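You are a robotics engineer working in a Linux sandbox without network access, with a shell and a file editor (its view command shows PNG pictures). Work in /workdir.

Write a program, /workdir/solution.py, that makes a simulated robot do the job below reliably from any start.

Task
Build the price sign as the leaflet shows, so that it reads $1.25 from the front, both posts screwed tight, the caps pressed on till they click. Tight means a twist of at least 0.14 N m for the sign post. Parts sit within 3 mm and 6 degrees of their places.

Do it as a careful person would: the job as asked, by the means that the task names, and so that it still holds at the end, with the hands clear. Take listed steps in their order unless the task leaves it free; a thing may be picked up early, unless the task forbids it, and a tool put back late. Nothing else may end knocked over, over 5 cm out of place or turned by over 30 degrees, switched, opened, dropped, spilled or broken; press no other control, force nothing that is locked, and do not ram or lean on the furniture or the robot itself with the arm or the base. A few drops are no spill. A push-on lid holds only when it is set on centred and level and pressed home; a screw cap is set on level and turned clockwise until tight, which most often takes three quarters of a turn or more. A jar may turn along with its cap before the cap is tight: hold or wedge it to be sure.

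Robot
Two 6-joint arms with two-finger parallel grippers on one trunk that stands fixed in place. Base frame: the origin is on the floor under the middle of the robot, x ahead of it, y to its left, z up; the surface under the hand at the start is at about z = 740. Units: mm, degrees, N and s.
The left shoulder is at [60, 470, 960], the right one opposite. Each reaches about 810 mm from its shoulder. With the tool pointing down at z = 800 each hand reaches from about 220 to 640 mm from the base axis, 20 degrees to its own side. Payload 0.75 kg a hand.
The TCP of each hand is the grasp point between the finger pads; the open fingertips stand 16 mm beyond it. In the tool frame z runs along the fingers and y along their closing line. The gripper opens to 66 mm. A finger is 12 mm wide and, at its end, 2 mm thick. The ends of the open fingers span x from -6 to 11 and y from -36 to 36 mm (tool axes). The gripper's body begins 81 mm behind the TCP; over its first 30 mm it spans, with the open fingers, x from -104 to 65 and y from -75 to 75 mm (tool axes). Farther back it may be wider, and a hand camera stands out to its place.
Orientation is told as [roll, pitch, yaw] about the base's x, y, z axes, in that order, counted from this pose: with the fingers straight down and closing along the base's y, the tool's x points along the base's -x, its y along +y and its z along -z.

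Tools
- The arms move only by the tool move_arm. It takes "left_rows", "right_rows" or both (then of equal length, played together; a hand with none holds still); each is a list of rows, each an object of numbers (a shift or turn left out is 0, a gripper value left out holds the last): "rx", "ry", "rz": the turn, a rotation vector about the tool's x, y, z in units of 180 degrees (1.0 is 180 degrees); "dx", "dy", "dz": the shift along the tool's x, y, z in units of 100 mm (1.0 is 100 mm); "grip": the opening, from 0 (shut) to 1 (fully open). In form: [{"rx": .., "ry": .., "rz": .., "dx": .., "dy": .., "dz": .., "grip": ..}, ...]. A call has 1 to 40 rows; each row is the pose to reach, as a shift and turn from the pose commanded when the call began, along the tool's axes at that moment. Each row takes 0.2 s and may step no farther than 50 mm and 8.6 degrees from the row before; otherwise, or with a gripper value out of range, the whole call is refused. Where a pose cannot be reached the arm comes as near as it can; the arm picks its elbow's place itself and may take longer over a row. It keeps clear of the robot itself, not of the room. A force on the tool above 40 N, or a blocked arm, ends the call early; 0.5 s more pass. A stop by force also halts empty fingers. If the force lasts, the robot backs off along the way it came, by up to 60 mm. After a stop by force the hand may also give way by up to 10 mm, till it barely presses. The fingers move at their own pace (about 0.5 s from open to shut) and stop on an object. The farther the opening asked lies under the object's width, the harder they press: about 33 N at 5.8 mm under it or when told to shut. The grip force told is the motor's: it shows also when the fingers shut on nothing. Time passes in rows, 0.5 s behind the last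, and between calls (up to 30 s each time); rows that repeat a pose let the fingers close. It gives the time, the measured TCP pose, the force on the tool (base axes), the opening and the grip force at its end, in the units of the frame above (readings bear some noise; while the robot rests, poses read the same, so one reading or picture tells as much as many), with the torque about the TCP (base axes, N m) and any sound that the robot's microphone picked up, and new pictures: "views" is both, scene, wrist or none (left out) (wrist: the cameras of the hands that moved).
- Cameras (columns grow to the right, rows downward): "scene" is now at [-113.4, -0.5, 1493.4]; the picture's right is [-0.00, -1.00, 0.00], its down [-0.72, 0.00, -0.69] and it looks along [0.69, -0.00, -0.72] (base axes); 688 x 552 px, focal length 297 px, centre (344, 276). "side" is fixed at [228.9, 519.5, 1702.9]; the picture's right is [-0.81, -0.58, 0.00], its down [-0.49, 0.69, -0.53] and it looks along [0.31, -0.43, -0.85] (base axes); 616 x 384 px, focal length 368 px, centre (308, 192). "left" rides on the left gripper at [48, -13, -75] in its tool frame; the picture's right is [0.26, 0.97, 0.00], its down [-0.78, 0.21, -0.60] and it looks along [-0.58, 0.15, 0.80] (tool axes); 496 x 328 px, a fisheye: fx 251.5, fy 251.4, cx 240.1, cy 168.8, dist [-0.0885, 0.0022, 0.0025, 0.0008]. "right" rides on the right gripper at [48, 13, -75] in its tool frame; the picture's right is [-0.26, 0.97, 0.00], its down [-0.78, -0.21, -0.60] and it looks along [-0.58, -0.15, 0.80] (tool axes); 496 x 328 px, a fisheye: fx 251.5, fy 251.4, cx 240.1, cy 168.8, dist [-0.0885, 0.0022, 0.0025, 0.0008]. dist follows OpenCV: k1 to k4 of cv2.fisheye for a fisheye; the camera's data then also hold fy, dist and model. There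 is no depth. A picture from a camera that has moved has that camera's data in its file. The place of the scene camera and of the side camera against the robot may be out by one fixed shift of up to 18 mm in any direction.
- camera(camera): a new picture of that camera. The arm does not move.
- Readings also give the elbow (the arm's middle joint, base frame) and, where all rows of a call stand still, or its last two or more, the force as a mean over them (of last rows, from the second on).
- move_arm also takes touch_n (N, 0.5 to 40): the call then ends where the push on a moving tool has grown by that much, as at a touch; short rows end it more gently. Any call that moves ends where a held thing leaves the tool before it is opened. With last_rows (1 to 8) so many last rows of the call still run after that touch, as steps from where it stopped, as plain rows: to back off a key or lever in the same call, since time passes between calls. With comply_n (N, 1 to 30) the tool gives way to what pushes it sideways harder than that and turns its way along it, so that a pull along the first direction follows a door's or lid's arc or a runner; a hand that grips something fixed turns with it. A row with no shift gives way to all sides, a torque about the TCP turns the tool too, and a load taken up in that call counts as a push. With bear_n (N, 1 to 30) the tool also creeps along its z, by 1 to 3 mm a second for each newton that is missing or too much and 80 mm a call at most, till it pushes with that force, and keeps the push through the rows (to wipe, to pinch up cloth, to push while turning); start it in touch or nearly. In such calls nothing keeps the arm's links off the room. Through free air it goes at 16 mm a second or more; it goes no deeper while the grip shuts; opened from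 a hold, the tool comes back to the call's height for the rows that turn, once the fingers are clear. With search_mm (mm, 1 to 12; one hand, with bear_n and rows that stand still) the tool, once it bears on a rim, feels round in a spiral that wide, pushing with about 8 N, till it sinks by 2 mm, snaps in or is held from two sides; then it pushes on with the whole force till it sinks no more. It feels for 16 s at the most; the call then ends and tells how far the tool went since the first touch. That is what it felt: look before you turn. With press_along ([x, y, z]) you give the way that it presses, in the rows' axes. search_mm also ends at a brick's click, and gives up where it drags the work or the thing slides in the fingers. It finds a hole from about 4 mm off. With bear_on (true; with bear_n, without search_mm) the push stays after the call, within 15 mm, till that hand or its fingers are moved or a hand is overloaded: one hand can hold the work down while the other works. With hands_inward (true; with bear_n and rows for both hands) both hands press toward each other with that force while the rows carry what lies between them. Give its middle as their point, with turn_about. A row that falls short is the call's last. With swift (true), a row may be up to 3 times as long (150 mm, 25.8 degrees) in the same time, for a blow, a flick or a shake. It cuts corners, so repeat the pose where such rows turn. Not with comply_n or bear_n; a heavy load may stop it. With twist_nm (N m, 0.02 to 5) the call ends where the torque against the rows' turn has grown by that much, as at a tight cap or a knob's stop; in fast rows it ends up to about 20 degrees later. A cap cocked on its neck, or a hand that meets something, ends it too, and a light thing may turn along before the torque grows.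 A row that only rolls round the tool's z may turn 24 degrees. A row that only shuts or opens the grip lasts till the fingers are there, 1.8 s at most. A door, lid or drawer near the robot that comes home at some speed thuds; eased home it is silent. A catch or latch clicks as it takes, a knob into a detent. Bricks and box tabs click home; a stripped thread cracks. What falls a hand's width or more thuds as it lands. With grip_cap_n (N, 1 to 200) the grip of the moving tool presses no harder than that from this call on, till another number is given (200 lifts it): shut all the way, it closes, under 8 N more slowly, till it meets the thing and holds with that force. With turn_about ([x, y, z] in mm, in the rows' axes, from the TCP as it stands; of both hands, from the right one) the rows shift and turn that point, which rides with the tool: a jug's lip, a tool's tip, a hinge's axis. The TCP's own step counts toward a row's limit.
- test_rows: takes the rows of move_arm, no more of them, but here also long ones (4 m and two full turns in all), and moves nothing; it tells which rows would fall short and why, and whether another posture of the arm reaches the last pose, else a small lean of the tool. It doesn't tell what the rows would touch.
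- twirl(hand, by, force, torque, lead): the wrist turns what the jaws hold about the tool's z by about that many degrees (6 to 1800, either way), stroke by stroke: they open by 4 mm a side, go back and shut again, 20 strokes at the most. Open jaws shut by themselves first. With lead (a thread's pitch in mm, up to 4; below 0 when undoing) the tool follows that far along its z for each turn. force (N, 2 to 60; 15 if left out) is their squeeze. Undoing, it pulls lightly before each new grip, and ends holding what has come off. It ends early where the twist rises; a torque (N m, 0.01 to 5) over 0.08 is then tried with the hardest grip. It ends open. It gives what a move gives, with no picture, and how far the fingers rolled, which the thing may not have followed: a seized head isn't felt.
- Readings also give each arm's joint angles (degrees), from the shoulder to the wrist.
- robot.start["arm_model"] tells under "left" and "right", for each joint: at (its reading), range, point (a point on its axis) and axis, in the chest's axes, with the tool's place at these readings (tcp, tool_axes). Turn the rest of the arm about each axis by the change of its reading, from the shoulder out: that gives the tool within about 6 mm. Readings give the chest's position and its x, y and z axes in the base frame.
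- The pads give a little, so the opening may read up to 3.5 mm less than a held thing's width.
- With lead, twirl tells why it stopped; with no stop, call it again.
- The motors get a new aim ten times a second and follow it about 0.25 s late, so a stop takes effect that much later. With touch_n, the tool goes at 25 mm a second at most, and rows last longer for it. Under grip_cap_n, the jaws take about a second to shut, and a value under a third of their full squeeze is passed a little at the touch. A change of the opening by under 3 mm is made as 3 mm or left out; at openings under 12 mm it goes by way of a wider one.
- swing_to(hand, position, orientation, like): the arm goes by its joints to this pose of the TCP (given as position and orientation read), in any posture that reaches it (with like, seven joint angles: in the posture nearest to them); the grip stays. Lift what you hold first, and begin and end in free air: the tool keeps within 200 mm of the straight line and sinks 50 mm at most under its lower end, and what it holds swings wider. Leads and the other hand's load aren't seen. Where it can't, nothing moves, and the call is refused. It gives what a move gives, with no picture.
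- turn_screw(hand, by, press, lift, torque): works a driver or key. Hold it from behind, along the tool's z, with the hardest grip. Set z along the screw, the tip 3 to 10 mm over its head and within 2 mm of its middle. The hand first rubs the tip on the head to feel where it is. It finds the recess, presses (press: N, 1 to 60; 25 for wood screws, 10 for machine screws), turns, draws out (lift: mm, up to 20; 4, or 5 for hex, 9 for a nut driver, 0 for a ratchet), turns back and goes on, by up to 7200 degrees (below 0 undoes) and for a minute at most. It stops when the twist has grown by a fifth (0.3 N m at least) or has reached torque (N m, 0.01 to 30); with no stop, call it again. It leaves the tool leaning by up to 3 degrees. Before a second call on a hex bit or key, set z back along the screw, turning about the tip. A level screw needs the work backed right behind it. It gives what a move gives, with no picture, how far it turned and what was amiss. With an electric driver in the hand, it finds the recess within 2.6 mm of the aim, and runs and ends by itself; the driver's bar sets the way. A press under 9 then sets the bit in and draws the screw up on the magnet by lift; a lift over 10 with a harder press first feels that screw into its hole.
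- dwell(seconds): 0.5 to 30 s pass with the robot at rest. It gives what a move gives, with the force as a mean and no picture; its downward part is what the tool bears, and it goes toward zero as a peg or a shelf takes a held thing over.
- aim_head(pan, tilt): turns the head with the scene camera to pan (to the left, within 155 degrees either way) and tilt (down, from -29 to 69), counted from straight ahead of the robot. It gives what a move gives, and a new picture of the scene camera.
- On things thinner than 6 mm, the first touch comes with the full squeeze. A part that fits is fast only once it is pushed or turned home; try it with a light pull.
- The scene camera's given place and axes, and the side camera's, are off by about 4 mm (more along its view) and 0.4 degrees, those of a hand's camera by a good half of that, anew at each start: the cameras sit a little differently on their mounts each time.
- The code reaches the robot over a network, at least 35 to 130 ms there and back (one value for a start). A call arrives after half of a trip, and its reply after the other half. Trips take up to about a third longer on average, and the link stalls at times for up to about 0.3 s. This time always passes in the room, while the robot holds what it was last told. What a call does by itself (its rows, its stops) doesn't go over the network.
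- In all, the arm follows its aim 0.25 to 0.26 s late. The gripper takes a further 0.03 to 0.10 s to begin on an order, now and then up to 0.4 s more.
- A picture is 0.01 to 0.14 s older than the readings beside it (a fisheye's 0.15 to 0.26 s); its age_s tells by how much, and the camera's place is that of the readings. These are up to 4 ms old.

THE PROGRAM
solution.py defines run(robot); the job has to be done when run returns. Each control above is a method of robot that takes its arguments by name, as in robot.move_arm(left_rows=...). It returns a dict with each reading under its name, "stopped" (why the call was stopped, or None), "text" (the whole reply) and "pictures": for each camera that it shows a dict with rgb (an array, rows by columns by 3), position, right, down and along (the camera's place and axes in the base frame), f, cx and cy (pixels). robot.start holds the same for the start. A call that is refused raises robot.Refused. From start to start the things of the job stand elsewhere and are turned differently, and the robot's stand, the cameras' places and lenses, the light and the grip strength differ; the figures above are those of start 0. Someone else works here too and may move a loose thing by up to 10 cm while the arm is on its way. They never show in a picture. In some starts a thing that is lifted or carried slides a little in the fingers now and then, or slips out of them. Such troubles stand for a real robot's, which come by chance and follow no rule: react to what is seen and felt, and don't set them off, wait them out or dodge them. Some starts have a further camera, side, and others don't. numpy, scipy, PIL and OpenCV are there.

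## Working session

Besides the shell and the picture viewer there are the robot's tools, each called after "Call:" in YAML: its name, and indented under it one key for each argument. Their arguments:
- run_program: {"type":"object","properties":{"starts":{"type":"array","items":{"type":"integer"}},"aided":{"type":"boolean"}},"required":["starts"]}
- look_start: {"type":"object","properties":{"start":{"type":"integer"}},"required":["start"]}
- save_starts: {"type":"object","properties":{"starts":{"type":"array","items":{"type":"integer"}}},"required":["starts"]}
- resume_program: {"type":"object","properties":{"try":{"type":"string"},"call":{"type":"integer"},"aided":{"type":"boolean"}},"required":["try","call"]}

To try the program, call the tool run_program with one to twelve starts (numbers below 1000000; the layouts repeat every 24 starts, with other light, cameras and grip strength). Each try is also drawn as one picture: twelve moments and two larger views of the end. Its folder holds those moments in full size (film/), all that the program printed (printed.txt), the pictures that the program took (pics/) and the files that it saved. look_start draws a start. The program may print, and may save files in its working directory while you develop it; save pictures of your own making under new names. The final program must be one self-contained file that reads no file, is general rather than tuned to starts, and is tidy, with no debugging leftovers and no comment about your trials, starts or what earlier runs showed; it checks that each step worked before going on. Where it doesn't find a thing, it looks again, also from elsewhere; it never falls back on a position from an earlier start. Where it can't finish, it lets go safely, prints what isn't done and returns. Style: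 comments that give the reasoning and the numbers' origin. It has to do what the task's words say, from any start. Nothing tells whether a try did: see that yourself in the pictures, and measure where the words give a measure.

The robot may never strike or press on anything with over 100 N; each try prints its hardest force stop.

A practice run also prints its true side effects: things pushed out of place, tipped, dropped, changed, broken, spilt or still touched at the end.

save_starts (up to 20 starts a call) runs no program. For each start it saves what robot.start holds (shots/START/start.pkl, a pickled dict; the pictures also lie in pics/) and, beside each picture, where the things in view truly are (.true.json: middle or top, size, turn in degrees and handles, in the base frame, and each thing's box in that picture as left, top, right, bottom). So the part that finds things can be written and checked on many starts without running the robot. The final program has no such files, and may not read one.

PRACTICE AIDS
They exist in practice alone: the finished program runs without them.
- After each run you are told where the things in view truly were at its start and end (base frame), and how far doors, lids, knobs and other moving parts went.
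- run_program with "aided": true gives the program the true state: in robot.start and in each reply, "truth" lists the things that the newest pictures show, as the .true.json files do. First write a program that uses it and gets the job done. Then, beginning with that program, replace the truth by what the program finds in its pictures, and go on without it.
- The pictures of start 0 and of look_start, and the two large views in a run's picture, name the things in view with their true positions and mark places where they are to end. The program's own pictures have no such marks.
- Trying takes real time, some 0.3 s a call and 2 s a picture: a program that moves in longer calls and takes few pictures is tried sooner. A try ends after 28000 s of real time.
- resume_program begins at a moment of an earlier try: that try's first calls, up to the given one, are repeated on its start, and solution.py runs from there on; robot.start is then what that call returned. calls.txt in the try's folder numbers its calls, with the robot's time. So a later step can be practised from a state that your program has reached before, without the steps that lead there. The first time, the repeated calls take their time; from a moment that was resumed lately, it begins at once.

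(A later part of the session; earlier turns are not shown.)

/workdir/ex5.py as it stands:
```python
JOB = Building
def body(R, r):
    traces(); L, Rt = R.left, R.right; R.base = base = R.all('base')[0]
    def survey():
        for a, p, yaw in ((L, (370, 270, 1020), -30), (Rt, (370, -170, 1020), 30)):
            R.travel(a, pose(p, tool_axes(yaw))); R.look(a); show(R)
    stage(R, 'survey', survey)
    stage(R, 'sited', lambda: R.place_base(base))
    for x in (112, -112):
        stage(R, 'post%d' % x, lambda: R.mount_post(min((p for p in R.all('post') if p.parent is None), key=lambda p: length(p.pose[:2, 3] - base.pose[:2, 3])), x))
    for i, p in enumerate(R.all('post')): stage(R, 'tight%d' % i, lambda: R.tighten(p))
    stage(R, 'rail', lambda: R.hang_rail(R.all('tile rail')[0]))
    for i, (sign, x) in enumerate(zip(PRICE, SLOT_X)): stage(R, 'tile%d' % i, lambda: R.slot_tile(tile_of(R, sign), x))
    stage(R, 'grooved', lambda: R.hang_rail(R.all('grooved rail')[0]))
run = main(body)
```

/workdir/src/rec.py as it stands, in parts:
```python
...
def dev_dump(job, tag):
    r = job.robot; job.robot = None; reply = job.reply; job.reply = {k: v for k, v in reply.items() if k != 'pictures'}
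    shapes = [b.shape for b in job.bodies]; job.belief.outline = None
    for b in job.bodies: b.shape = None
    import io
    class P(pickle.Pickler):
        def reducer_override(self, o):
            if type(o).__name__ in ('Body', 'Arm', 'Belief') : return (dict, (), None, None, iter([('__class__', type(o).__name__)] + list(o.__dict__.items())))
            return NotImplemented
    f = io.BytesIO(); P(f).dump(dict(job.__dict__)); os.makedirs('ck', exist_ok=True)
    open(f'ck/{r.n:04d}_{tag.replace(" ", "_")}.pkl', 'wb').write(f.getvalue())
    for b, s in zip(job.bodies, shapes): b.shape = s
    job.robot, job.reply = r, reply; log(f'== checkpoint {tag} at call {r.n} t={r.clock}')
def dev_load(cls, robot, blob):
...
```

Call:
run_program:
  starts: [0,2,10,11,14,23]
  aided: true

```text
start 0: the program ran to its end; ended at 324 s after 232 calls; force stops 0; side effects: sign rail is still touched; picture: runs/013_start0/film.png
truly, at the start (base frame, mm): sign base middle [586.0, 107.0, 755.0], turned -66.0 degrees; tile rail middle [343.0, 66.0, 750.0], turned 88.0 degrees; five tile middle [588.0, -112.0, 780.0], turned -90.0 degrees; dollar tile middle [588.0, -216.0, 780.0], turned -90.0 degrees; point tile middle [588.0, -268.0, 780.0], turned -90.0 degrees; two tile middle [653.0, -138.0, 812.0], turned -90.0 degrees; one tile middle [653.0, -242.0, 812.0], turned -90.0 degrees; grooved rail middle [499.0, -236.0, 751.0], turned -95.0 degrees; red header card middle [660.0, 370.0, 786.0], turned -90.0 degrees; white foot card middle [616.0, 370.0, 767.0], turned -90.0 degrees; sign post middle [408.0, 303.0, 813.0], turned 87.0 degrees; sign post middle [424.0, 236.0, 813.0], turned 82.0 degrees; post cap middle [432.0, 460.0, 751.0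], turned 56.0 degrees; post cap middle [532.0, 443.0, 751.0], turned -45.0 degrees; divider middle [513.0, -585.0, 773.0], turned 0.0 degrees; divider middle [513.0, -545.0, 773.0], turned 0.0 degrees
truly, at the end (base frame, mm): sign base middle [365.0, 135.0, 755.0], turned -25.0 degrees; tile rail middle [315.0, -26.0, 750.0], turned 106.0 degrees; five tile middle [588.0, -112.0, 780.0], turned -90.0 degrees; dollar tile middle [588.0, -216.0, 780.0], turned -90.0 degrees; point tile middle [588.0, -268.0, 780.0], turned -90.0 degrees; two tile middle [653.0, -138.0, 812.0], turned -90.0 degrees; one tile middle [653.0, -242.0, 812.0], turned -90.0 degrees; grooved rail middle [499.0, -236.0, 751.0], turned -95.0 degrees; red header card middle [660.0, 370.0, 786.0], turned -90.0 degrees; white foot card middle [616.0, 370.0, 767.0], turned -90.0 degrees; sign post middle [267.0, 188.0, 833.0], turned -130.0 degrees; sign post middle [470.0, 95.0, 829.0], turned -121.0 degrees; post cap middle [432.0, 460.0, 751.0], turned 56.0 degrees; post cap middle [532.0, 443.0, 751.0], turned -45.0 degrees; three tile middle [588.0, -164.0, 780.0], turned -90.0 degrees; divider middle [513.0, -465.0, 773.0], turned 0.0 degrees

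start 2: the program ran to its end; ended at 812 s after 605 calls; force stops 1, the hardest at 44 N; side effects: sign bar is still touched; picture: runs/013_start2/film.png
truly, at the start (base frame, mm): sign base middle [494.0, 33.0, 755.0], turned 108.0 degrees; tile rail middle [512.0, -294.0, 750.0], turned 79.0 degrees; five tile middle [588.0, -162.0, 780.0], turned -90.0 degrees; dollar tile middle [588.0, -266.0, 780.0], turned -90.0 degrees; point tile middle [588.0, -318.0, 780.0], turned -90.0 degrees; two tile middle [653.0, -188.0, 812.0], turned -90.0 degrees; one tile middle [653.0, -292.0, 812.0], turned -90.0 degrees; grooved rail middle [320.0, -207.0, 751.0], turned -64.0 degrees; red header card middle [660.0, 320.0, 786.0], turned -90.0 degrees; white foot card middle [616.0, 320.0, 767.0], turned -90.0 degrees; sign post middle [379.0, 220.0, 813.0], turned 115.0 degrees; sign post middle [520.0, 215.0, 813.0], turned 78.0 degrees; post cap middle [509.0, 312.0, 751.0], turned -102.0 degrees; post cap middle [499.0, 412.0, 751.0], turned 70.0 degrees; divider middle [513.0, -635.0, 773.0], turned 0.0 degrees; divider middle [513.0, -595.0, 773.0], turned 0.0 degrees
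truly, at the end (base frame, mm): sign base middle [359.0, 129.0, 755.0], turned -13.0 degrees; tile rail middle [360.0, 136.0, 808.0], turned -13.0 degrees; five tile middle [432.0, 118.0, 841.0], turned -13.0 degrees; dollar tile middle [288.0, 152.0, 839.0], turned -12.0 degrees; point tile middle [360.0, 136.0, 840.0], turned -13.0 degrees; two tile middle [392.0, 129.0, 840.0], turned -13.0 degrees; one tile middle [328.0, 143.0, 839.0], turned -13.0 degrees; grooved rail middle [363.0, 135.0, 913.0], turned -12.0 degrees; red header card middle [660.0, 320.0, 786.0], turned -90.0 degrees; white foot card middle [616.0, 320.0, 767.0], turned -90.0 degrees; sign post middle [470.0, 112.0, 832.0], turned -53.0 degrees; sign post middle [251.0, 161.0, 829.0], turned -137.0 degrees; post cap middle [509.0, 312.0, 751.0], turned -102.0 degrees; post cap middle [499.0, 412.0, 751.0], turned 70.0 degrees; three tile middle [588.0, -214.0, 780.0], turned -90.0 degrees

start 10: the program ran to its end; ended at 639 s after 477 calls; force stops 0; side effects: none; picture: runs/013_start10/film.png
truly, at the start (base frame, mm): sign base middle [427.0, 147.0, 755.0], turned 3.0 degrees; tile rail middle [381.0, -97.0, 750.0], turned 134.0 degrees; five tile middle [588.0, -112.0, 780.0], turned -90.0 degrees; dollar tile middle [588.0, -216.0, 780.0], turned -90.0 degrees; point tile middle [588.0, -268.0, 780.0], turned -90.0 degrees; two tile middle [653.0, -138.0, 812.0], turned -90.0 degrees; one tile middle [653.0, -242.0, 812.0], turned -90.0 degrees; grooved rail middle [512.0, -204.0, 751.0], turned -92.0 degrees; red header card middle [660.0, 370.0, 786.0], turned -90.0 degrees; white foot card middle [616.0, 370.0, 767.0], turned -90.0 degrees;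 sign post middle [427.0, 318.0, 813.0], turned 126.0 degrees; sign post middle [350.0, 290.0, 813.0], turned 97.0 degrees; post cap middle [471.0, 385.0, 751.0], turned 94.0 degrees; post cap middle [443.0, 469.0, 751.0], turned 173.0 degrees; divider middle [513.0, -585.0, 773.0], turned 0.0 degrees; divider middle [513.0, -545.0, 773.0], turned 0.0 degrees
truly, at the end (base frame, mm): sign base middle [342.0, 105.0, 755.0], turned -14.0 degrees; tile rail middle [344.0, 112.0, 810.0], turned 166.0 degrees; five tile middle [415.0, 94.0, 842.0], turned -14.0 degrees; dollar tile middle [271.0, 130.0, 842.0], turned -14.0 degrees; point tile middle [343.0, 112.0, 842.0], turned -14.0 degrees; two tile middle [376.0, 104.0, 842.0], turned -14.0 degrees; one tile middle [312.0, 120.0, 842.0], turned -14.0 degrees; grooved rail middle [344.0, 113.0, 884.0], turned -14.0 degrees; red header card middle [660.0, 370.0, 786.0], turned -90.0 degrees; white foot card middle [616.0, 370.0, 767.0], turned -90.0 degrees; sign post middle [235.0, 140.0, 833.0], turned -118.0 degrees; sign post middle [453.0, 86.0, 833.0], turned -124.0 degrees; post cap middle [471.0, 385.0, 751.0], turned 94.0 degrees; post cap middle [443.0, 469.0, 751.0], turned 173.0 degrees; three tile middle [588.0, -164.0, 780.0], turned -90.0 degrees

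start 11: the program ran to its end; ended at 234 s after 165 calls; force stops 0; side effects: none; picture: runs/013_start11/film.png
truly, at the start (base frame, mm): sign base middle [467.0, 108.0, 755.0], turned 177.0 degrees; tile rail middle [603.0, -18.0, 750.0], turned 11.0 degrees; five tile middle [588.0, -112.0, 780.0], turned -90.0 degrees; dollar tile middle [588.0, -216.0, 780.0], turned -90.0 degrees; point tile middle [588.0, -268.0, 780.0], turned -90.0 degrees; two tile middle [653.0, -138.0, 812.0], turned -90.0 degrees; one tile middle [653.0, -242.0, 812.0], turned -90.0 degrees; grooved rail middle [410.0, -189.0, 751.0], turned 91.0 degrees; red header card middle [660.0, 370.0, 786.0], turned -90.0 degrees; white foot card middle [616.0, 370.0, 767.0], turned -90.0 degrees; sign post middle [545.0, 226.0, 813.0], turned 118.0 degrees; sign post middle [413.0, 275.0, 813.0], turned 104.0 degrees; post cap middle [462.0, 454.0, 751.0], turned 118.0 degrees; post cap middle [496.0, 535.0, 751.0], turned -140.0 degrees; three tile middle [588.0, -164.0, 780.0], turned -90.0 degrees
truly, at the end (base frame, mm): sign base middle [363.0, 154.0, 755.0], turned -22.0 degrees; tile rail middle [603.0, -18.0, 750.0], turned 11.0 degrees; five tile middle [588.0, -112.0, 780.0], turned -90.0 degrees; dollar tile middle [588.0, -216.0, 780.0], turned -90.0 degrees; point tile middle [588.0, -268.0, 780.0], turned -90.0 degrees; two tile middle [653.0, -138.0, 812.0], turned -90.0 degrees; one tile middle [653.0, -242.0, 812.0], turned -90.0 degrees; grooved rail middle [410.0, -189.0, 751.0], turned 91.0 degrees; red header card middle [660.0, 370.0, 786.0], turned -90.0 degrees; white foot card middle [616.0, 370.0, 767.0], turned -90.0 degrees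; sign post middle [545.0, 226.0, 813.0], turned 118.0 degrees; sign post middle [469.0, 118.0, 831.0], turned -8.0 degrees; post cap middle [462.0, 454.0, 751.0], turned 118.0 degrees; post cap middle [496.0, 535.0, 751.0], turned -140.0 degrees; three tile middle [588.0, -164.0, 780.0], turned -90.0 degrees; seven tile middle [653.0, -190.0, 812.0], turned -90.0 degrees

start 14: the program ran to its end; ended at 178 s after 128 calls; force stops 0; side effects: none; picture: runs/013_start14/film.png
truly, at the start (base frame, mm): sign base middle [511.0, 88.0, 755.0], turned -9.0 degrees; tile rail middle [284.0, -102.0, 750.0], turned 95.0 degrees; five tile middle [588.0, -112.0, 780.0], turned -90.0 degrees; dollar tile middle [588.0, -216.0, 780.0], turned -90.0 degrees; point tile middle [588.0, -268.0, 780.0], turned -90.0 degrees; two tile middle [653.0, -138.0, 812.0], turned -90.0 degrees; one tile middle [653.0, -242.0, 812.0], turned -90.0 degrees; grooved rail middle [410.0, -192.0, 751.0], turned 66.0 degrees; red header card middle [660.0, 370.0, 786.0], turned -90.0 degrees; white foot card middle [616.0, 370.0, 767.0], turned -90.0 degrees; sign post middle [394.0, 253.0, 813.0], turned 88.0 degrees; sign post middle [463.0, 279.0, 813.0], turned 101.0 degrees; post cap middle [402.0, 379.0, 751.0], turned 94.0 degrees; post cap middle [388.0, 463.0, 751.0], turned -23.0 degrees; divider middle [513.0, -585.0, 773.0], turned 0.0 degrees; divider middle [513.0, -545.0, 773.0], turned 0.0 degrees
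truly, at the end (base frame, mm): sign base middle [354.0, 118.0, 755.0], turned -13.0 degrees; tile rail middle [284.0, -102.0, 750.0], turned 95.0 degrees; five tile middle [588.0, -112.0, 780.0], turned -90.0 degrees; dollar tile middle [588.0, -216.0, 780.0], turned -90.0 degrees; point tile middle [588.0, -268.0, 780.0], turned -90.0 degrees; two tile middle [653.0, -138.0, 812.0], turned -90.0 degrees; one tile middle [653.0, -242.0, 812.0], turned -90.0 degrees; grooved rail middle [410.0, -192.0, 751.0], turned 66.0 degrees; red header card middle [660.0, 370.0, 786.0], turned -90.0 degrees; white foot card middle [616.0, 370.0, 767.0], turned -90.0 degrees; sign post middle [465.0, 101.0, 829.0], turned -134.0 degrees; sign post middle [463.0, 279.0, 813.0], turned 101.0 degrees; post cap middle [402.0, 379.0, 751.0], turned 94.0 degrees; post cap middle [388.0, 463.0, 751.0], turned -23.0 degrees; three tile middle [588.0, -164.0, 780.0], turned -90.0 degrees; seven tile middle [653.0, -190.0, 812.0], turned -90.0 degrees

start 23: the program ran to its end; ended at 334 s after 233 calls; force stops 0; side effects: sign rail is still touched; picture: runs/013_start23/film.png
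truly, at the start (base frame, mm): sign base middle [379.0, 70.0, 755.0], turned -51.0 degrees; tile rail middle [684.0, -351.0, 750.0], turned 7.0 degrees; five tile middle [588.0, -112.0, 780.0], turned -90.0 degrees; dollar tile middle [588.0, -216.0, 780.0], turned -90.0 degrees; point tile middle [588.0, -268.0, 780.0], turned -90.0 degrees; two tile middle [653.0, -138.0, 812.0], turned -90.0 degrees; one tile middle [653.0, -242.0, 812.0], turned -90.0 degrees; grooved rail middle [539.0, -145.0, 751.0], turned 85.0 degrees; red header card middle [660.0, 370.0, 786.0], turned -90.0 degrees; white foot card middle [616.0, 370.0, 767.0], turned -90.0 degrees; sign post middle [483.0, 288.0, 813.0], turned 113.0 degrees; sign post middle [353.0, 301.0, 813.0], turned 59.0 degrees; post cap middle [449.0, 452.0, 751.0], turned 33.0 degrees; post cap middle [577.0, 503.0, 751.0], turned -69.0 degrees; three tile middle [588.0, -164.0, 780.0], turned -90.0 degrees; seven tile middle [653.0, -190.0, 812.0], turned -90.0 degrees
truly, at the end (base frame, mm): sign base middle [355.0, 135.0, 755.0], turned -41.0 degrees; tile rail middle [318.0, -26.0, 750.0], turned 105.0 degrees; five tile middle [588.0, -112.0, 780.0], turned -90.0 degrees; dollar tile middle [588.0, -216.0, 780.0], turned -90.0 degrees; point tile middle [588.0, -268.0, 780.0], turned -90.0 degrees; two tile middle [653.0, -138.0, 812.0], turned -90.0 degrees; one tile middle [653.0, -242.0, 812.0], turned -90.0 degrees; grooved rail middle [539.0, -145.0, 751.0], turned 85.0 degrees; red header card middle [660.0, 370.0, 786.0], turned -90.0 degrees; white foot card middle [616.0, 370.0, 767.0], turned -90.0 degrees; sign post middle [275.0, 214.0, 833.0], turned -94.0 degrees; sign post middle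 [444.0, 67.0, 829.0], turned -153.0 degrees; post cap middle [577.0, 503.0, 751.0], turned -69.0 degrees; three tile middle [588.0, -164.0, 780.0], turned -90.0 degrees; divider middle [513.0, -465.0, 773.0], turned 0.0 degrees; divider middle [513.0, -505.0, 773.0], turned 0.0 degrees
```

```bash
cd /workdir; for d in runs/013_*; do echo "=== $d"; grep -E '^==' $d/log.txt | sed 's/== checkpoint//' | tr '\n' ';'; echo; tail -4 $d/log.txt | cut -c1-220; done
```

```text
=== runs/013_start0
 survey at call 12 t=12.1; sited at call 79 t=96.7; post112 at call 150 t=201.1; post-112 at call 182 t=243.9; tight0 at call 202 t=278.7; tight1 at call 220 t=306.4;
  File "solution.py", line 1359, in clasp
    raise Stuck("the fingers shut to %.1f mm on the %s" % (arm.opening, what))
<run_path>.Stuck: the fingers shut to 0.0 mm on the tile rail

=== runs/013_start10
 survey at call 12 t=12.2; sited at call 53 t=60.0; post112 at call 84 t=107.5; post-112 at call 115 t=157.0; tight0 at call 133 t=187.1; tight1 at call 151 t=214.1; rail at call 213 t=302.7; tile0 at call 262 t=361.6; tile1 at call 304 t=413.9; tile2 at call 337 t=458.4; tile3 at call 371 t=503.9; tile4 at call 411 t=555.0; grooved at call 477 t=639.2;
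  look #476 left 0.2s: base 1.00/64 s0.7 d0.7, tile rail 1.00/55 s0.6 d0.1, grooved rail 0.94/198 s3.2 d7.0, cap 1.00/18 s1.2 d0.9, cap 1.00/15 s0.2 d0.1, post 0.93/23 s1.1 d0.2
  look #477 right 0.2s: base 1.00/45 s1.0 d0.1, tile rail 0.83/85 s0.4 d0.0, grooved rail 0.00/204 s8.1 d0.0, tile 0.49/17 s0.5 d0.0, tile 0.26/21 s0.5 d0.0, tile 0.19/21 s0.6 d0.0, point tile 0.23/21 s0.6 d0.0, post 0.5
<inspect #477 t=639.2 ('grooved rail', array([-0.98,  0.12,  6.74,  1.65,  1.58,  0.15]), array([0.41, 0.35, 0.4 , 0.88, 0.21, 0.12]), (array([343.2, 111.9, 888.3]), [('grooved rail', [344.0, 113.0, 884.0], -14.0, 0)]))
== checkpoint grooved at call 477 t=639.2
=== runs/013_start11
 survey at call 12 t=12.9; sited at call 110 t=143.4; post112 at call 162 t=226.4;
  File "solution.py", line 1338, in confirm
    raise Stuck("the %s is not where it was" % part.kind)
<run_path>.Stuck: the post is not where it was

=== runs/013_start14
 survey at call 12 t=12.0; sited at call 50 t=61.4; post112 at call 125 t=173.1;
  File "solution.py", line 1338, in confirm
    raise Stuck("the %s is not where it was" % part.kind)
<run_path>.Stuck: the post is not where it was

=== runs/013_start2
 survey at call 12 t=12.9; sited at call 124 t=161.9; post112 at call 161 t=225.4; post-112 at call 230 t=335.7; tight0 at call 248 t=368.1; tight1 at call 266 t=393.5; rail at call 361 t=506.5; tile0 at call 392 t=551.8; tile1 at call 423 t=597.7; tile2 at call 453 t=635.0; tile3 at call 486 t=675.1; tile4 at call 517 t=711.5;
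  File "solution.py", line 1709, in enter
    raise Stuck("the %s does not go in" % part.kind)
<run_path>.Stuck: the grooved rail does not go in

=== runs/013_start23
 survey at call 12 t=12.7; sited at call 50 t=60.5; post112 at call 130 t=173.7; post-112 at call 160 t=219.6; tight0 at call 179 t=248.6; tight1 at call 198 t=279.7;
  File "solution.py", line 1359, in clasp
    raise Stuck("the fingers shut to %.1f mm on the %s" % (arm.opening, what))
<run_path>.Stuck: the fingers shut to 0.0 mm on the tile rail
```

```bash
cd /workdir; grep -vE '^  look|^ (base|post)' runs/013_start10/log.txt | sed 's/array(//g; s/np.float64//g; s/  */ /g' | cut -c1-200 | head -150
```

```text
== checkpoint survey at call 12 t=12.2
>pull #12 t=12.2 (1, [428.57, 147.55, 3.9 ]), [355.85, 116.46, -13.95]), 6)
<stud_grip #12 t=12.2 (np.int64(5), 'left', (300, 0), 'to', [355.85, 116.46]), (-13.94542498405211))
 #25 t=29.0 move_arm {} -> p[522.7, 128.2, 772.8] o[-1.3, -0.5, -63.7] F[-0.5, -2.5, 0.1] T[0.42, -0.22, -0.01] w7.2 | left joints allow a turn about the tool's z of: [140.0, -200.0] / stops so far: 1
>lay #27 t=30.9 ('base', [409.34, 136.78, 742.39]), (-6.0))
<pull #31 t=35.4 (True, [407.32, 131.01, -2.56]))
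>pull #31 t=35.4 (1, [407.32, 131.01, -2.56]), [359.14, 110.34, -15.7 ]), 4)
<stud_grip #31 t=35.4 (np.int64(3), 'left', (300, 0), 'to', [359.14, 110.34]), (-15.701426563395996))
>lay #49 t=55.7 ('base', [348.45, 106.47, 747.12]), (-15.2))
<pull #53 t=60.0 (True, [341.58, 104.26, -14.12]))
== checkpoint sited at call 53 t=60.0
>take #53 t=60.0 ('left', 'post', [ 1. , 1.73, 93. ]), 240, 0)
<take #66 t=75.5 (11.8, [0.32, 0.12, 1.34, 0.19, 0.96, 0. ]))
<watch #68 t=88.8 ([-69.79, -66.43, 72.42]), [ 0.63, 0.63, -0.46]))
>enter #72 t=92.1 post 13.8 9.700000000000001
 check_hold #75 [ 0.09 1.36 21.83 0.38 0.18 0.03] [0.17 0.15 0.17] [0.8, -0.8, 2.5]
 slide #76 [ 0.13 1.99 17.44 0.28 0.23 -0.17] [0.17 0.3 0.35] [0.6, 0.2, 2.2]
 slide #77 [-0.98 1.07 18.34 0.05 -0. -0.27] [0.63 0.38 0.35] [-4.0, 4.2, -4.2]
 slide #78 [-0.9 1.14 18.24 0.05 -0. -0.27] [0.63 0.38 0.35] [9.3, -9.3, -1.3]
 slide #79 [-1.2 0.02 4.14 0.17 0.05 0.53] [0.63 0.6 0.44] [-0.9, 1.9, 4.7]
 #80 t=102.7 move_arm {'twist_nm': 0.1} -> p[451.0, 85.0, 852.3] o[0.0, 0.0, 161.8] F[3.6, -3.6, 7.7] T[-0.13, -0.21, 0.04] w11.8 | left joints allow a turn about the tool's z of: [20.0, -330.0] / sto
<roll #80 t=102.7 (-154, (-153.6), 'lag 1.37', [451.17, 85.55, 853.44]), 11.8)
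<roll #81 t=103.5 (-164, (-163.8), 'lag 1.53', [451.21, 85.87, 853.45]), 11.8)
== checkpoint post112 at call 84 t=107.5
>take #84 t=107.5 ('left', 'post', [ 1.73, 1. , 93. ]), 210, 0)
<take #97 t=126.0 (11.8, [-0.28, 0.03, 1.96, -0.41, 0.81, 0. ]))
<watch #99 t=140.0 ([ 91.82, -86.82, 107.52]), [-0.53, 0.55, -0.64]))
>enter #103 t=143.1 post 13.8 9.700000000000001
 check_hold #106 [-0.9 3.77 18.91 0.45 0.51 -0.05] [0.18 0.22 0.23] [0.2, -0.2, 2.1]
 slide #107 [-0.2 1.78 16.51 0.29 0.19 -0.13] [0.61 0.56 0.26] [4.5, -7.0, -3.3]
 slide #108 [-0.16 1.69 16.61 0.29 0.19 -0.13] [0.61 0.56 0.26] [5.0, -7.5, -3.4]
 slide #109 [ 1.34 0.09 16.95 0.12 -0.28 -0.03] [0.78 0.67 0.29] [3.5, -6.5, -4.1]
 slide #110 [-0.17 -0.66 4.67 -0.15 0.14 0.49] [0.83 0.74 0.39] [0.0, 0.7, 9.5]
 #111 t=152.3 move_arm {'twist_nm': 0.1} -> p[233.3, 139.0, 852.5] o[-0.1, 0.2, 143.7] F[-3.2, 3.6, 4.0] T[-0.39, 0.01, 0.07] w11.8 | left joints allow a turn about the tool's z of: [20.0, -330.0] / s
<roll #111 t=152.3 (-154, (-153.7), 'lag 1.20', [233.3 , 139.45, 854.31]), 11.8)
<roll #112 t=153.1 (-164, (-164.0), 'lag 1.20', [233.45, 139.69, 854.21]), 11.8)
== checkpoint post-112 at call 115 t=157.0
 #127 t=178.0 move_arm {'twist_nm': 3} -> p[233.7, 138.1, 786.1] o[-2.1, -45.0, -150.6] F[-6.4, 4.4, 2.9] T[0.0, -0.2, 0.2] w24.5 | left joints allow a turn about the tool's z of: [30.0, -310.0] / sto
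 #128 t=179.8 move_arm {'twist_nm': 3} -> p[233.2, 138.2, 785.8] o[-2.1, -44.6, -160.9] F[-7.3, 5.7, 3.2] T[-0.07, -0.13, 0.19] w24.5 | left joints allow a turn about the tool's z of: [30.0, -310.0] /
 #129 t=181.6 move_arm {'twist_nm': 3} -> p[233.0, 138.4, 785.8] o[-2.2, -44.8, -171.4] F[-8.5, 5.6, 0.2] T[-0.27, -0.2, 0.17] w24.5 | left joints allow a turn about the tool's z of: [30.0, -320.0] / 
 #130 t=183.1 move_arm {'twist_nm': 3} -> p[232.8, 138.6, 785.7] o[-2.2, -44.5, 178.4] F[-8.6, 6.0, 0.7] T[-0.29, -0.18, 0.17] w24.5 | left joints allow a turn about the tool's z of: [20.0, -320.0] / 
== checkpoint tight0 at call 133 t=187.1
 #145 t=204.8 move_arm {'twist_nm': 3} -> p[452.8, 85.1, 786.7] o[-2.4, -44.7, -88.1] F[-8.7, 4.3, 3.8] T[-0.03, -0.11, 0.19] w25.0 | left joints allow a turn about the tool's z of: [60.0, -280.0] / s
 #146 t=206.6 move_arm {'twist_nm': 3} -> p[452.7, 84.7, 786.9] o[-2.3, -44.7, -98.0] F[-8.3, 2.3, 2.4] T[0.13, -0.17, 0.13] w25.0 | left joints allow a turn about the tool's z of: [60.0, -280.0] / st
 #147 t=208.3 move_arm {'twist_nm': 3} -> p[452.5, 84.3, 786.8] o[-2.4, -44.9, -108.4] F[-11.6, 6.1, 2.4] T[-0.05, -0.16, 0.22] w25.0 | left joints allow a turn about the tool's z of: [60.0, -280.0] /
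 #148 t=210.1 move_arm {'twist_nm': 3} -> p[452.2, 84.4, 786.6] o[-2.3, -44.7, -118.1] F[-11.3, 4.2, 0.9] T[-0.05, -0.15, 0.25] w25.0 | left joints allow a turn about the tool's z of: [60.0, -280.0] /
== checkpoint tight1 at call 151 t=214.1
>take #151 t=214.1 ('right', 'tile rail', [ 0., 0., 11.]), 0, 0)
<take #162 t=228.6 (21.4, [ 0.75, 0.67, -1.22, 1.38, 0.65, 0.21]))
 #167 t=241.6 move_arm {'touch_n': 15} -> p[319.6, -33.2, 763.1] o[3.4, 0.4, -46.6] F[-2.5, -5.7, 6.7] T[-0.39, 0.11, -0.04] w21.4 | right joints allow a turn about the tool's z of: [60.0, -280.0] / s
>lay #168 t=242.6 ('tile rail', [321.47, -38.65, 740.44]), (-45.1))
>take #171 t=245.3 ('left', 'tile rail', [ 0., 0., 11.]), 0, 15)
<take #187 t=269.6 (21.4, [ 0.8 , -0.34, -2.63, -1.27, 0.4 , 0.37]))
<watch #189 t=281.3 ([ 8.65, -55.46, 59.64]), [-0.24, 0.85, -0.46]))
>enter #193 t=284.3 tile rail 106.0 8
 check_hold #196 [ 1.23 0.76 111.71 0.11 -0.66 0.1 ] [0.28 0.24 0.23] [0.7, -0.7, 2.3]
 slide #197 [ 0.7 0.13 106.12 0.33 -0.09 -0.08] [0.41 0.4 0.3 ] [10.1, -10.7, -1.1]
 slide #198 [ -1.1 -0.06 110.58 0.12 0.23 0.04] [0.48 0.56 0.32] [-7.4, 8.8, -1.6]
 slide #199 [ 0.37 0.48 106.76 0.02 0.23 0.11] [0.49 0.56 0.32] [1.8, -2.2, 2.0]
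 slide #200 [ 1.1 -0.5 99.94 -0.04 -0.07 0.07] [0.49 0.56 0.36] [0.8, -1.4, 3.1]
>enter #201 t=291.3 tile rail 74.0 8
 check_hold #204 [ 1.2 -0.8 77.94 -0.23 -0.27 0. ] [0.29 0.21 0.23] [-0.1, -1.2, 3.3]
 slide #205 [-0.11 0.26 76.22 0.05 0.06 -0.02] [0.33 0.24 0.24] [-1.4, 0.7, 2.2]
 slide #206 [-0.47 -0.24 66.99 0.18 0.21 -0.19] [0.38 0.28 0.34] [1.1, -0.8, 2.9]
<inspect #213 t=302.7 ('tile rail', [ 1.5 , 0.04, 6.35, -1.45, -0.8 , 0.18]), [0.33, 0.32, 0.36, 0.89, 0.22, 0.12]), ([345.5, 111.7, 812.8]), [('tile rail', [343.0, 113.0, 810.0], 166.0, 0)]))
== checkpoint rail at call 213 t=302.7
>take #213 t=302.7 ('right', 'tile', [ 0., 0., 66.]), 90, 32)
<take #226 t=318.9 (34.8, [ 1.32, 0.02, -0.13, 0.24, -0.08, 0.07]))
<watch #229 t=335.1 ([13.62, 52.92, 56.73]), [-0.23, -0.86, -0.46]))
>enter #233 t=338.0 tile 12.0 6
 check_hold #236 [ 0.03 -2.33 15.66 0.18 -0.01 -0.15] [0.14 0.18 0.16] [5.6, 16.4, -1.8]
 slide #237 [-1.74 0.24 18.32 0.2 3.95 0.5 ] [1.01 0.52 0.57] [-4.9, -11.1, 0.2]
 slide #238 [ 0.29 1.57 16.83 0.34 4.09 0.01] [1.01 0.53 0.58] [-3.3, -8.0, 2.1]
 slide #239 [ 0.72 1.43 15.04 0.34 4.09 0.01] [1.01 0.53 0.58] [0.7, 1.1, 2.9]
 slide #240 [-0.17 3.64 11.16 0.85 4.03 -0.18] [1. 0.54 0.6 ] [1.7, 3.2, 8.6]
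 slide #241 [-1.43 -0. 13.68 -0.25 4.21 -0.06] [1.02 0.54 0.6 ] [-1.1, -3.0, -5.4]
 check_hold #244 [-0.81 -0.15 14.46 -0.5 4.22 -0. ] [0.12 0.16 0.14] [-0.4, -1.3, -4.7]
 slide #245 [-0.6 0.01 12.35 -0.2 4.04 0.2 ] [0.35 0.39 0.31] [6.2, 15.0, -1.2]
 slide #246 [-0.48 0.14 12.33 -0.11 3.95 0.25] [0.35 0.4 0.31] [4.6, 14.9, -2.8]
 slide #247 [ 0.2 -0.25 12.74 -0.01 3.93 0.05] [0.35 0.42 0.38] [6.7, 16.2, -2.6]
 slide #248 [ 0.07 0.77 9.19 0.4 3.81 -0.1 ] [0.35 0.47 0.42] [-0.7, -0.7, 2.8]
 slide #249 [ 1.23 -0.69 13.63 -0.26 4.19 -0.4 ] [0.45 0.48 0.44] [-0.6, 0.0, -5.3]
 check_hold #252 [ 1.11 -0.55 14.42 -0.41 4.2 -0.3 ] [0.11 0.15 0.13] [-0.6, 0.7, -4.3]
 slide #253 [ 0.87 -0.23 13.99 -0.24 4.04 0.09] [0.39 0.27 0.2 ] [6.9, 15.7, -2.2]
 slide #254 [ 0.23 -0.31 13.57 -0.15 3.95 0.14] [0.39 0.33 0.25] [6.3, 15.1, -1.9]
 slide #255 [-0.02 -0.29 13.57 -0.25 3.96 0.13] [0.39 0.35 0.27] [6.9, 15.4, -1.9]
 slide #256 [-0.47 0.45 7.18 0.45 3.8 -0.1 ] [0.49 0.47 0.37] [3.9, 5.5, 2.9]
<inspect #262 t=361.6 ('tile', [ 0.47, 0.2 , -1.39, 1.86, 0.05, 0.03]), [0.18, 0.46, 0.19, 0.46, 0.19, 0.61]), ([271.5, 127.9, 842.4]), [('dollar tile', [272.0, 128.0, 842.0], -14.0, 3)]))
== checkpoint tile0 at call 262 t=361.6
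>take #262 t=361.6 ('right', 'tile', [ 0., 0., 66.]), 90, 32)
<take #276 t=377.9 (34.8, [ 0.6 , 0.19, -1.01, 1.25, -0.64, -0.13]))
<watch #279 t=392.6 ([13.13, 53.06, 56.69]), [-0.24, -0.85, -0.46]))
>enter #283 t=396.7 tile 12.0 6
 check_hold #286 [-0.5 -1.96 20.84 -0.48 0.43 0.08] [0.12 0.15 0.13] [-2.1, -4.6, 1.7]
 slide #287 [-0.39 -0.43 16.43 0.12 3.83 0.18] [0.95 0.35 0.47] [-6.9, -13.3, -0.4]
 slide #288 [-0.73 0.52 16.27 0.17 4.23 -0.04] [0.96 0.38 0.5 ] [-7.0, -12.5, -0.7]
 slide #289 [ 1.16 1.46 16.32 0.35 3.95 -0.3 ] [0.96 0.41 0.51] [-2.8, -6.5, 1.0]
 slide #290 [ 1.8 3.53 13.8 0.87 3.99 -0.33] [0.95 0.47 0.54] [-5.9, -10.0, 8.5]
 slide #291 [-0.15 0.01 13.88 -0.12 4.16 -0.22] [0.97 0.49 0.55] [-0.1, 0.0, -4.4]
 check_hold #294 [-0.81 -0.39 13.72 -0.46 4.31 -0.17] [0.11 0.14 0.12] [-0.2, -0.5, -3.6]
 slide #295 [-0.93 -0.42 12.23 -0.26 4.02 0.12] [0.19 0.34 0.28] [7.1, 13.7, -1.5]
 slide #296 [-0.89 -0.61 12.01 -0.28 3.86 0.32] [0.2 0.34 0.28] [4.6, 10.0, -1.5]
 slide #297 [-0.57 -0.02 11.21 -0.07 3.83 0.12] [0.21 0.38 0.31] [6.5, 16.1, -1.7]
 slide #298 [-0.19 -0.19 4.37 -0.02 4. 0.07] [0.63 0.45 0.46] [-5.3, -9.0, 0.2]
<inspect #304 t=413.9 ('tile', [ 0.63, 0.36, -1.47, -1.46, 0.01, -0.43]), [0.17, 0.46, 0.16, 0.46, 0.18, 0.66]), ([312. , 120. , 842.3]), [('one tile', [312.0, 119.0, 842.0], -14.0, 1)]))
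== checkpoint tile1 at call 304 t=413.9
>take #304 t=413.9 ('right', 'point tile', [ 0., 0., 66.]), 90, 32)
<take #317 t=429.0 (19.0, [ 0.69, 0.02, -0.68, 0.52, -0.47, -0.19]))
<watch #320 t=443.2 ([14.22, 54.06, 59.1 ]), [-0.24, -0.85, -0.47]))
>enter #324 t=447.6 point tile 12.0 6
 check_hold #327 [ 0.93 -0.04 17.64 -0.26 -0.24 -0.4 ] [0.12 0.17 0.14] [-0.3, 0.5, 4.1]
 slide #328 [ 0.83 -1.28 14.67 -0.16 3.78 0.13] [0.97 0.52 0.55] [-7.9, -13.4, -0.6]
 slide #329 [ 0.73 0.06 15.18 0.17 4. -0.1 ] [0.97 0.52 0.55] [-3.6, -5.0, 0.8]
 slide #330 [ 0.79 0.57 15.37 0.28 4.06 -0.34] [0.97 0.52 0.55] [-6.7, -9.7, 0.2]
 slide #331 [-0.17 0.3 7.31 0.15 3.84 -0.01] [0.96 0.53 0.57] [2.2, 2.9, 4.2]
<inspect #337 t=458.4 ('point tile', [-0.12, -0.22, -1.74, 1.64, -0.07, -0.43]), [0.17, 0.52, 0.22, 0.5 , 0.19, 0.84]), ([342.7, 109.7, 842. ]), [('point tile', [343.0, 110.0, 842.0], -14.0, 3)]))
== checkpoint tile2 at call 337 t=458.4
>take #337 t=458.4 ('right', 'tile', [ 0., 0., 66.]), 90, 38)
<take #351 t=474.5 (34.8, [-0.39, -0.13, 0.33, -0.79, -0.54, 1. ]))
<watch #354 t=488.7 ([15.48, 56.11, 57.89]), [-0.24, -0.85, -0.46]))
>enter #358 t=493.0 tile 12.0 6
 check_hold #361 [ 1.35 1.13 17.76 0.2 0.32 -0.49] [0.11 0.15 0.11] [0.8, 1.3, 2.9]
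 slide #362 [ 0.47 -0.49 12.99 -0.31 3.72 0.1 ] [0.89 0.52 0.58] [-7.9, -10.1, 0.8]
 slide #363 [ 0.37 -0.02 12.25 0.03 4.09 -0.07] [0.88 0.52 0.58] [8.3, 14.3, -1.0]
 slide #364 [ 0.26 -1.17 13.48 -0.34 4.33 -0.41] [0.89 0.52 0.58] [0.6, -0.4, -5.7]
 slide #365 [-0.49 1.04 8.73 0.33 4.09 0.35] [0.87 0.53 0.59] [2.3, 3.1, 3.0]
<inspect #371 t=503.9 ('tile', [ 0.78, 0.03, -1.75, 2.05, -0.09, 0.21]), [0.17, 0.45, 0.17, 0.46, 0.18, 0.65]), ([375.5, 101.5, 842.1]), [('two tile', [376.0, 102.0, 842.0], -14.0, 3)]))
== checkpoint tile3 at call 371 t=503.9
>take #371 t=503.9 ('right', 'tile', [ 0., 0., 66.]), 90, 38)
<take #383 t=518.6 (34.8, [ 0.64, -0.01, 0.06, -0.21, -0.75, 0.68]))
<watch #386 t=532.8 ([12.11, 54. , 59.27]), [-0.23, -0.85, -0.47]))
>enter #390 t=537.0 tile 12.0 6
 check_hold #393 [ 1.39 -0.26 18.2 -0.07 -0.19 0.35] [0.11 0.17 0.14] [0.5, 1.2, 2.6]
 slide #394 [ 0.68 0.26 15.52 0.07 4.18 -0.17] [0.9 0.56 0.62] [-10.2, -12.6, -0.3]
 slide #395 [ 0.56 0.26 15.08 -0.04 4.12 -0.36] [0.9 0.56 0.62] [-4.0, -4.5, 1.8]
 slide #396 [-0. -0.09 14.64 -0.17 3.84 0.08] [0.9 0.56 0.62] [3.3, 4.1, -2.2]
 slide #397 [-0.77 2.04 9.58 0.55 3.98 0.32] [0.89 0.57 0.62] [1.8, 3.0, 8.1]
 slide #398 [-0.64 -1.7 10.2 -0.33 4.27 -0.25] [0.9 0.56 0.62] [3.0, 4.2, -6.3]
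 check_hold #401 [-0.4 -1.59 10.28 -0.43 4.15 0.12] [0.1 0.17 0.15] [3.5, 4.3, -6.7]
 slide #402 [ 0.1 -0.86 11.25 -0.33 4.26 -0.4 ] [0.38 0.25 0.19] [4.1, 4.8, -4.8]
 slide #403 [ 1.38 0.82 15.38 0.22 3.8 -0.1 ] [0.44 0.3 0.33] [2.8, 4.2, -4.3]
 slide #404 [-1.13 -0.36 14.7 -0.08 4.14 0.25] [0.57 0.39 0.36] [11.5, 13.6, -0.7]
 slide #405 [ 0.14 -0.99 6.16 -0.18 4.09 -0.03] [0.64 0.46 0.53] [-1.7, -2.9, 2.9]
<inspect #411 t=555.0 ('tile', [ 0.45, 0.34, -1.97, -0.35, -0.04, 0.27]), [0.17, 0.46, 0.16, 0.46, 0.18, 0.67]), ([415.7, 93.5, 841.9]), [('five tile', [416.0, 95.0, 842.0], -14.0, 1)]))
== checkpoint tile4 at call 411 t=555.0
>take #411 t=555.0 ('right', 'grooved rail', [ 0., 0., 11.]), 180, 0)
<take #424 t=570.0 (21.6, [-0.55, 0.36, -1.87, 0.69, 0.57, 0.21]))
 #429 t=577.8 move_arm {'touch_n': 15} -> p[316.9, -29.8, 760.6] o[-0.4, -1.3, 133.3] F[-4.8, -9.5, 5.9] T[-0.3, -0.01, 0.0] w21.6 | right joints allow a turn about the tool's z of: [250.0, -100.0] / 
>lay #430 t=579.0 ('grooved rail', [321.77, -39.65, 738.95]), (-45.3))
>take #433 t=581.6 ('left', 'grooved rail', [ 0., 0., 11.]), 0, 15)
```

```bash
cd /workdir && for s in 0 2 11 14 23; do echo "=== $s"; grep -E "twist_nm': 0.1|^<roll|^== checkpoint (post|sited)" runs/013_start$s/log.txt | sed 's/array(//g; s/np.float64//g; s/  */ /g; s/| left joints allow[^/]*\///; s/move_arm {.twist_nm.: 0.1} -> //; s/o\[[^]]*\] //; s/stops so far: [0-9]*//' | cut -c1-170 | grep -v '^<roll.*(160,' ; done
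```

```text
=== 0
== checkpoint sited at call 79 t=96.7
 #104 t=138.4 p[470.3, 93.3, 851.8] F[-2.5, 0.9, 4.5] T[-0.07, -0.05, 0.03] w11.8 | left joints allow a turn about the tool's z of: [20.0, -330.0]
<roll #104 t=138.4 (-154, (-153.5), 'lag 0.45', [469.29, 90.64, 853.12]), 11.8)
<roll #105 t=139.1 (-164, (-164.0), 'lag 0.44', [469.29, 90.75, 853.02]), 11.8)
 #115 t=154.1 p[470.4, 93.2, 852.0] F[-4.7, 4.6, -0.2] T[-0.22, -0.13, 0.03] w11.8 | left joints allow a turn about the tool's z of: [20.0, -330.0]
<roll #115 t=154.1 (-154, (-153.0), 'lag 0.66', [469.1 , 90.37, 853.47]), 11.8)
<roll #116 t=154.9 (-164, (-164.4), 'lag 0.31', [469.09, 90.59, 853.37]), 11.8)
 #125 t=168.9 p[470.5, 94.9, 849.1] F[-0.4, 0.0, 0.0] T[-0.19, -0.29, -0.01] w11.8 | left joints allow a turn about the tool's z of: [20.0, -330.0]
<roll #125 t=168.9 (-154, (-153.5), 'lag 0.53', [469.26, 91.99, 850.62]), 11.8)
<roll #126 t=169.7 (-164, (-164.0), 'lag 0.54', [469.15, 92.21, 850.61]), 11.8)
 #135 t=182.8 p[470.8, 97.2, 847.7] F[-7.6, 7.8, -3.0] T[-0.15, -0.34, -0.01] w11.8 | left joints allow a turn about the tool's z of: [20.0, -330.0]
<roll #135 t=182.8 (-154, (-153.3), 'lag 0.63', [469.07, 93.99, 849.02]), 11.8)
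<roll #136 t=183.6 (-164, (-164.0), 'lag 0.60', [469.15, 94.3 , 849. ]), 11.8)
 #146 t=195.9 p[471.8, 97.3, 847.4] F[7.5, -6.7, 3.9] T[0.12, 0.29, -0.09] w11.8  stopped in row 9 (left hand): the torque grew by the amount asked; the commanded pose is
<roll #146 t=195.9 (-154, (2.8), 'lag 0.00', [470.49, 93.14, 849.03]), 11.8)
<roll #147 t=196.7 (-9, (-6.8), 'lag 2.40', [470.5 , 93.16, 849.05]), 11.8)
== checkpoint post112 at call 150 t=201.1
 #178 t=239.2 p[268.5, 191.7, 850.2] F[-0.5, 0.9, 8.5] T[-0.27, -0.03, 0.07] w11.8 | left joints allow a turn about the tool's z of: [20.0, -330.0]
<roll #178 t=239.2 (-154, (-154.0), 'lag 1.33', [264.55, 187.94, 851.65]), 11.8)
<roll #179 t=240.0 (-164, (-163.6), 'lag 1.63', [264.64, 188.09, 851.64]), 11.8)
== checkpoint post-112 at call 182 t=243.9
=== 2
== checkpoint sited at call 124 t=161.9
 #147 t=205.8 p[470.2, 109.9, 850.4] F[2.6, -1.8, 2.8] T[0.35, 0.22, -0.02] w11.7 | left joints allow a turn about the tool's z of: [20.0, -330.0]
<roll #147 t=205.8 (-154, (-153.6), 'lag 0.59', [469.11, 106.78, 852.19]), 11.7)
<roll #148 t=206.6 (-164, (-164.3), 'lag 0.28', [469.15, 106.75, 852.19]), 11.7)
 #157 t=220.5 p[469.5, 109.9, 850.1] F[-1.4, -0.3, -0.1] T[0.01, 0.12, 0.04] w11.7 | left joints allow a turn about the tool's z of: [20.0, -330.0]
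<roll #157 t=220.5 (-154, (-153.2), 'lag 0.85', [468.44, 106.66, 851.93]), 11.7)
<roll #158 t=221.3 (-164, (-163.9), 'lag 0.99', [468.48, 106.72, 851.83]), 11.7)
== checkpoint post112 at call 161 t=225.4
 #184 t=267.2 p[250.5, 155.0, 851.2] F[-0.9, 1.2, 6.4] T[0.02, 0.37, 0.09] w11.7 | left joints allow a turn about the tool's z of: [20.0, -330.0]
<roll #184 t=267.2 (-154, (-153.2), 'lag 0.84', [248.27, 150.4 , 852.76]), 11.7)
<roll #185 t=268.0 (-164, (-164.7), 'lag 0.32', [248.36, 150.49, 852.67]), 11.7)
 #195 t=283.7 p[248.4, 158.0, 848.0] F[-1.6, -0.4, 8.3] T[-0.33, -0.07, 0.11] w11.7 | left joints allow a turn about the tool's z of: [20.0, -330.0]
<roll #195 t=283.7 (-154, (-152.6), 'lag 0.84', [246.35, 153.17, 849.86]), 11.7)
<roll #196 t=284.6 (-164, (-164.6), 'lag 0.22', [246.61, 153.75, 849.76]), 11.7)
 #206 t=300.1 p[250.3, 157.3, 848.0] F[1.0, -0.5, 1.6] T[-0.26, -0.2, 0.03] w11.7 | left joints allow a turn about the tool's z of: [20.0, -330.0]
<roll #206 t=300.1 (-154, (-153.4), 'lag 0.48', [248.44, 151.59, 849.93]), 11.7)
<roll #207 t=301.0 (-164, (-163.7), 'lag 0.70', [248.4 , 151.67, 849.93]), 11.7)
 #217 t=315.6 p[249.6, 157.9, 847.0] F[0.5, -1.5, 4.6] T[-0.25, -0.08, 0.12] w11.7 | left joints allow a turn about the tool's z of: [20.0, -330.0]
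<roll #217 t=315.6 (-154, (-153.1), 'lag 0.51', [247.64, 151.89, 848.81]), 11.7)
<roll #218 t=316.4 (-164, (-163.7), 'lag 0.81', [247.7 , 152.17, 848.81]), 11.7)
 #226 t=330.8 p[257.3, 158.8, 847.4] F[1.3, -0.3, 0.3] T[-0.01, 0.0, -0.05] w9.6  stopped in row 15 (left hand): the torque grew by the amount asked; the commanded pose i
<roll #226 t=330.8 (-154, (-124.1), 'lag 0.00', [255.43, 152.87, 849.35]), 9.6)
<roll #227 t=331.6 (-136, (-134.6), 'lag 1.40', [256.21, 151.72, 849.54]), 8.8)
== checkpoint post-112 at call 230 t=335.7
=== 11
== checkpoint sited at call 110 t=143.4
 #136 t=189.7 p[468.0, 106.4, 851.2] F[5.7, -4.3, 7.4] T[0.19, 0.18, 0.03] w11.8 | left joints allow a turn about the tool's z of: [20.0, -320.0]
<roll #136 t=189.7 (-154, (-153.5), 'lag 0.31', [469.43, 107.37, 853.44]), 11.8)
<roll #137 t=190.5 (-164, (-163.8), 'lag 0.50', [469.47, 107.24, 853.44]), 11.8)
 #147 t=205.8 p[467.5, 114.7, 848.1] F[-0.9, 2.0, -0.6] T[-0.12, -0.3, -0.03] w11.6 | left joints allow a turn about the tool's z of: [20.0, -330.0]
<roll #147 t=205.8 (-154, (-153.7), 'lag 0.47', [468.69, 116. , 850.31]), 11.6)
<roll #148 t=206.6 (-164, (-163.7), 'lag 0.82', [468.94, 116.31, 850.2 ]), 11.6)
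 #158 t=221.6 p[470.1, 115.3, 848.7] F[11.3, -6.3, -2.9] T[0.18, 0.13, -0.02] w11.6 | left joints allow a turn about the tool's z of: [20.0, -330.0]
<roll #158 t=221.6 (-154, (-153.5), 'lag 1.20', [471.53, 116.56, 850.71]), 11.6)
<roll #159 t=222.4 (-164, (-163.8), 'lag 1.40', [471.58, 116.36, 850.61]), 11.6)
== checkpoint post112 at call 162 t=226.4
=== 14
== checkpoint sited at call 50 t=61.4
 #79 t=106.1 p[465.3, 93.6, 851.9] F[0.4, 0.8, 2.3] T[0.0, 0.12, 0.03] w11.7 | left joints allow a turn about the tool's z of: [20.0, -330.0]
<roll #79 t=106.1 (-154, (-153.6), 'lag 0.82', [464.75, 93.29, 852.63]), 11.7)
<roll #80 t=106.9 (-164, (-164.2), 'lag 0.64', [464.67, 93.33, 852.52]), 11.7)
 #90 t=123.3 p[465.5, 93.6, 852.2] F[0.2, -0.2, 2.7] T[0.22, 0.18, 0.04] w11.7 | left joints allow a turn about the tool's z of: [20.0, -330.0]
<roll #90 t=123.3 (-154, (-153.7), 'lag 0.65', [464.96, 93.45, 852.94]), 11.7)
<roll #91 t=124.1 (-164, (-164.1), 'lag 0.58', [464.98, 93.4 , 852.74]), 11.7)
 #101 t=139.4 p[464.8, 95.9, 850.8] F[-5.0, 5.5, -3.5] T[-0.04, 0.01, 0.02] w11.7 | left joints allow a turn about the tool's z of: [20.0, -330.0]
<roll #101 t=139.4 (-154, (-153.3), 'lag 0.92', [464.31, 95.63, 851.56]), 11.7)
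<roll #102 t=140.4 (-164, (-164.1), 'lag 0.83', [464.43, 95.79, 851.35]), 11.7)
 #110 t=153.3 p[465.0, 96.7, 849.6] F[5.3, -4.6, 0.7] T[-0.07, -0.01, 0.01] w11.7 | left joints allow a turn about the tool's z of: [20.0, -320.0]
<roll #110 t=153.3 (-154, (-152.9), 'lag 0.94', [464.4 , 95.72, 849.69]), 11.7)
<roll #111 t=154.1 (-164, (-164.2), 'lag 0.70', [464.3 , 95.97, 849.7 ]), 11.7)
 #121 t=167.9 p[465.7, 100.5, 847.9] F[-5.6, 4.6, 0.1] T[0.01, -0.09, -0.05] w11.7  stopped in row 12 (left hand): the torque grew by the amount asked; the commanded pose
<roll #121 t=167.9 (-154, (-52.9), 'lag 0.00', [465.71, 100.19, 848.29]), 11.7)
<roll #122 t=168.7 (-65, (-62.9), 'lag 1.90', [465.79, 100.09, 848.28]), 11.7)
== checkpoint post112 at call 125 t=173.1
=== 23
== checkpoint sited at call 50 t=60.5
 #84 t=109.6 p[444.6, 69.8, 851.2] F[2.5, -3.0, 3.0] T[0.05, 0.15, 0.04] w11.8  
<roll #84 t=109.6 (-154, (-153.5), 'lag 0.59', [443.62, 66.84, 852.45]), 11.8)
<roll #85 t=110.4 (-164, (-164.3), 'lag 0.27', [443.57, 66.84, 852.35]), 11.8)
 #95 t=125.0 p[445.7, 69.1, 851.8] F[-6.4, 6.4, 1.2] T[-0.13, -0.27, 0.02] w11.6  
<roll #95 t=125.0 (-154, (-153.6), 'lag 0.64', [444.43, 65.99, 853.19]), 11.6)
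<roll #96 t=125.8 (-164, (-163.8), 'lag 0.77', [444.28, 66. , 853.19]), 11.6)
 #106 t=141.1 p[444.6, 70.7, 848.3] F[-1.2, -1.2, -4.6] T[-0.31, -0.16, 0.04] w11.6  
<roll #106 t=141.1 (-154, (-153.5), 'lag 0.76', [443.29, 67.46, 849.43]), 11.6)
<roll #107 t=141.8 (-164, (-164.1), 'lag 0.73', [443.24, 67.67, 849.43]), 11.6)
 #117 t=156.0 p[445.7, 70.1, 849.2] F[1.4, -2.2, 0.2] T[0.07, -0.15, 0.04] w11.8  
<roll #117 t=156.0 (-154, (-153.2), 'lag 0.70', [444.38, 66.76, 850.63]), 11.8)
<roll #118 t=156.8 (-164, (-164.3), 'lag 0.38', [444.33, 66.67, 850.54]), 11.8)
 #126 t=168.1 p[445.2, 70.5, 847.8] F[-1.0, 1.7, -0.4] T[0.02, 0.03, -0.13] w11.8   / stopped in row 9 (left hand): the torque grew by the amount asked; the commanded pos
<roll #126 t=168.1 (-154, (7.1), 'lag 0.00', [444.04, 67.35, 849.24]), 11.8)
<roll #127 t=168.8 (-5, (-2.2), 'lag 2.70', [444.07, 67.33, 849.24]), 11.8)
== checkpoint post112 at call 130 t=173.7
 #156 t=214.8 p[274.9, 217.6, 850.4] F[-3.2, 3.8, 3.6] T[-0.3, -0.19, 0.0] w11.8  
<roll #156 t=214.8 (-154, (-153.2), 'lag 1.58', [273.78, 213.69, 852.47]), 11.8)
<roll #157 t=215.6 (-164, (-163.8), 'lag 1.84', [273.84, 213.91, 852.37]), 11.8)
== checkpoint post-112 at call 160 t=219.6
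```

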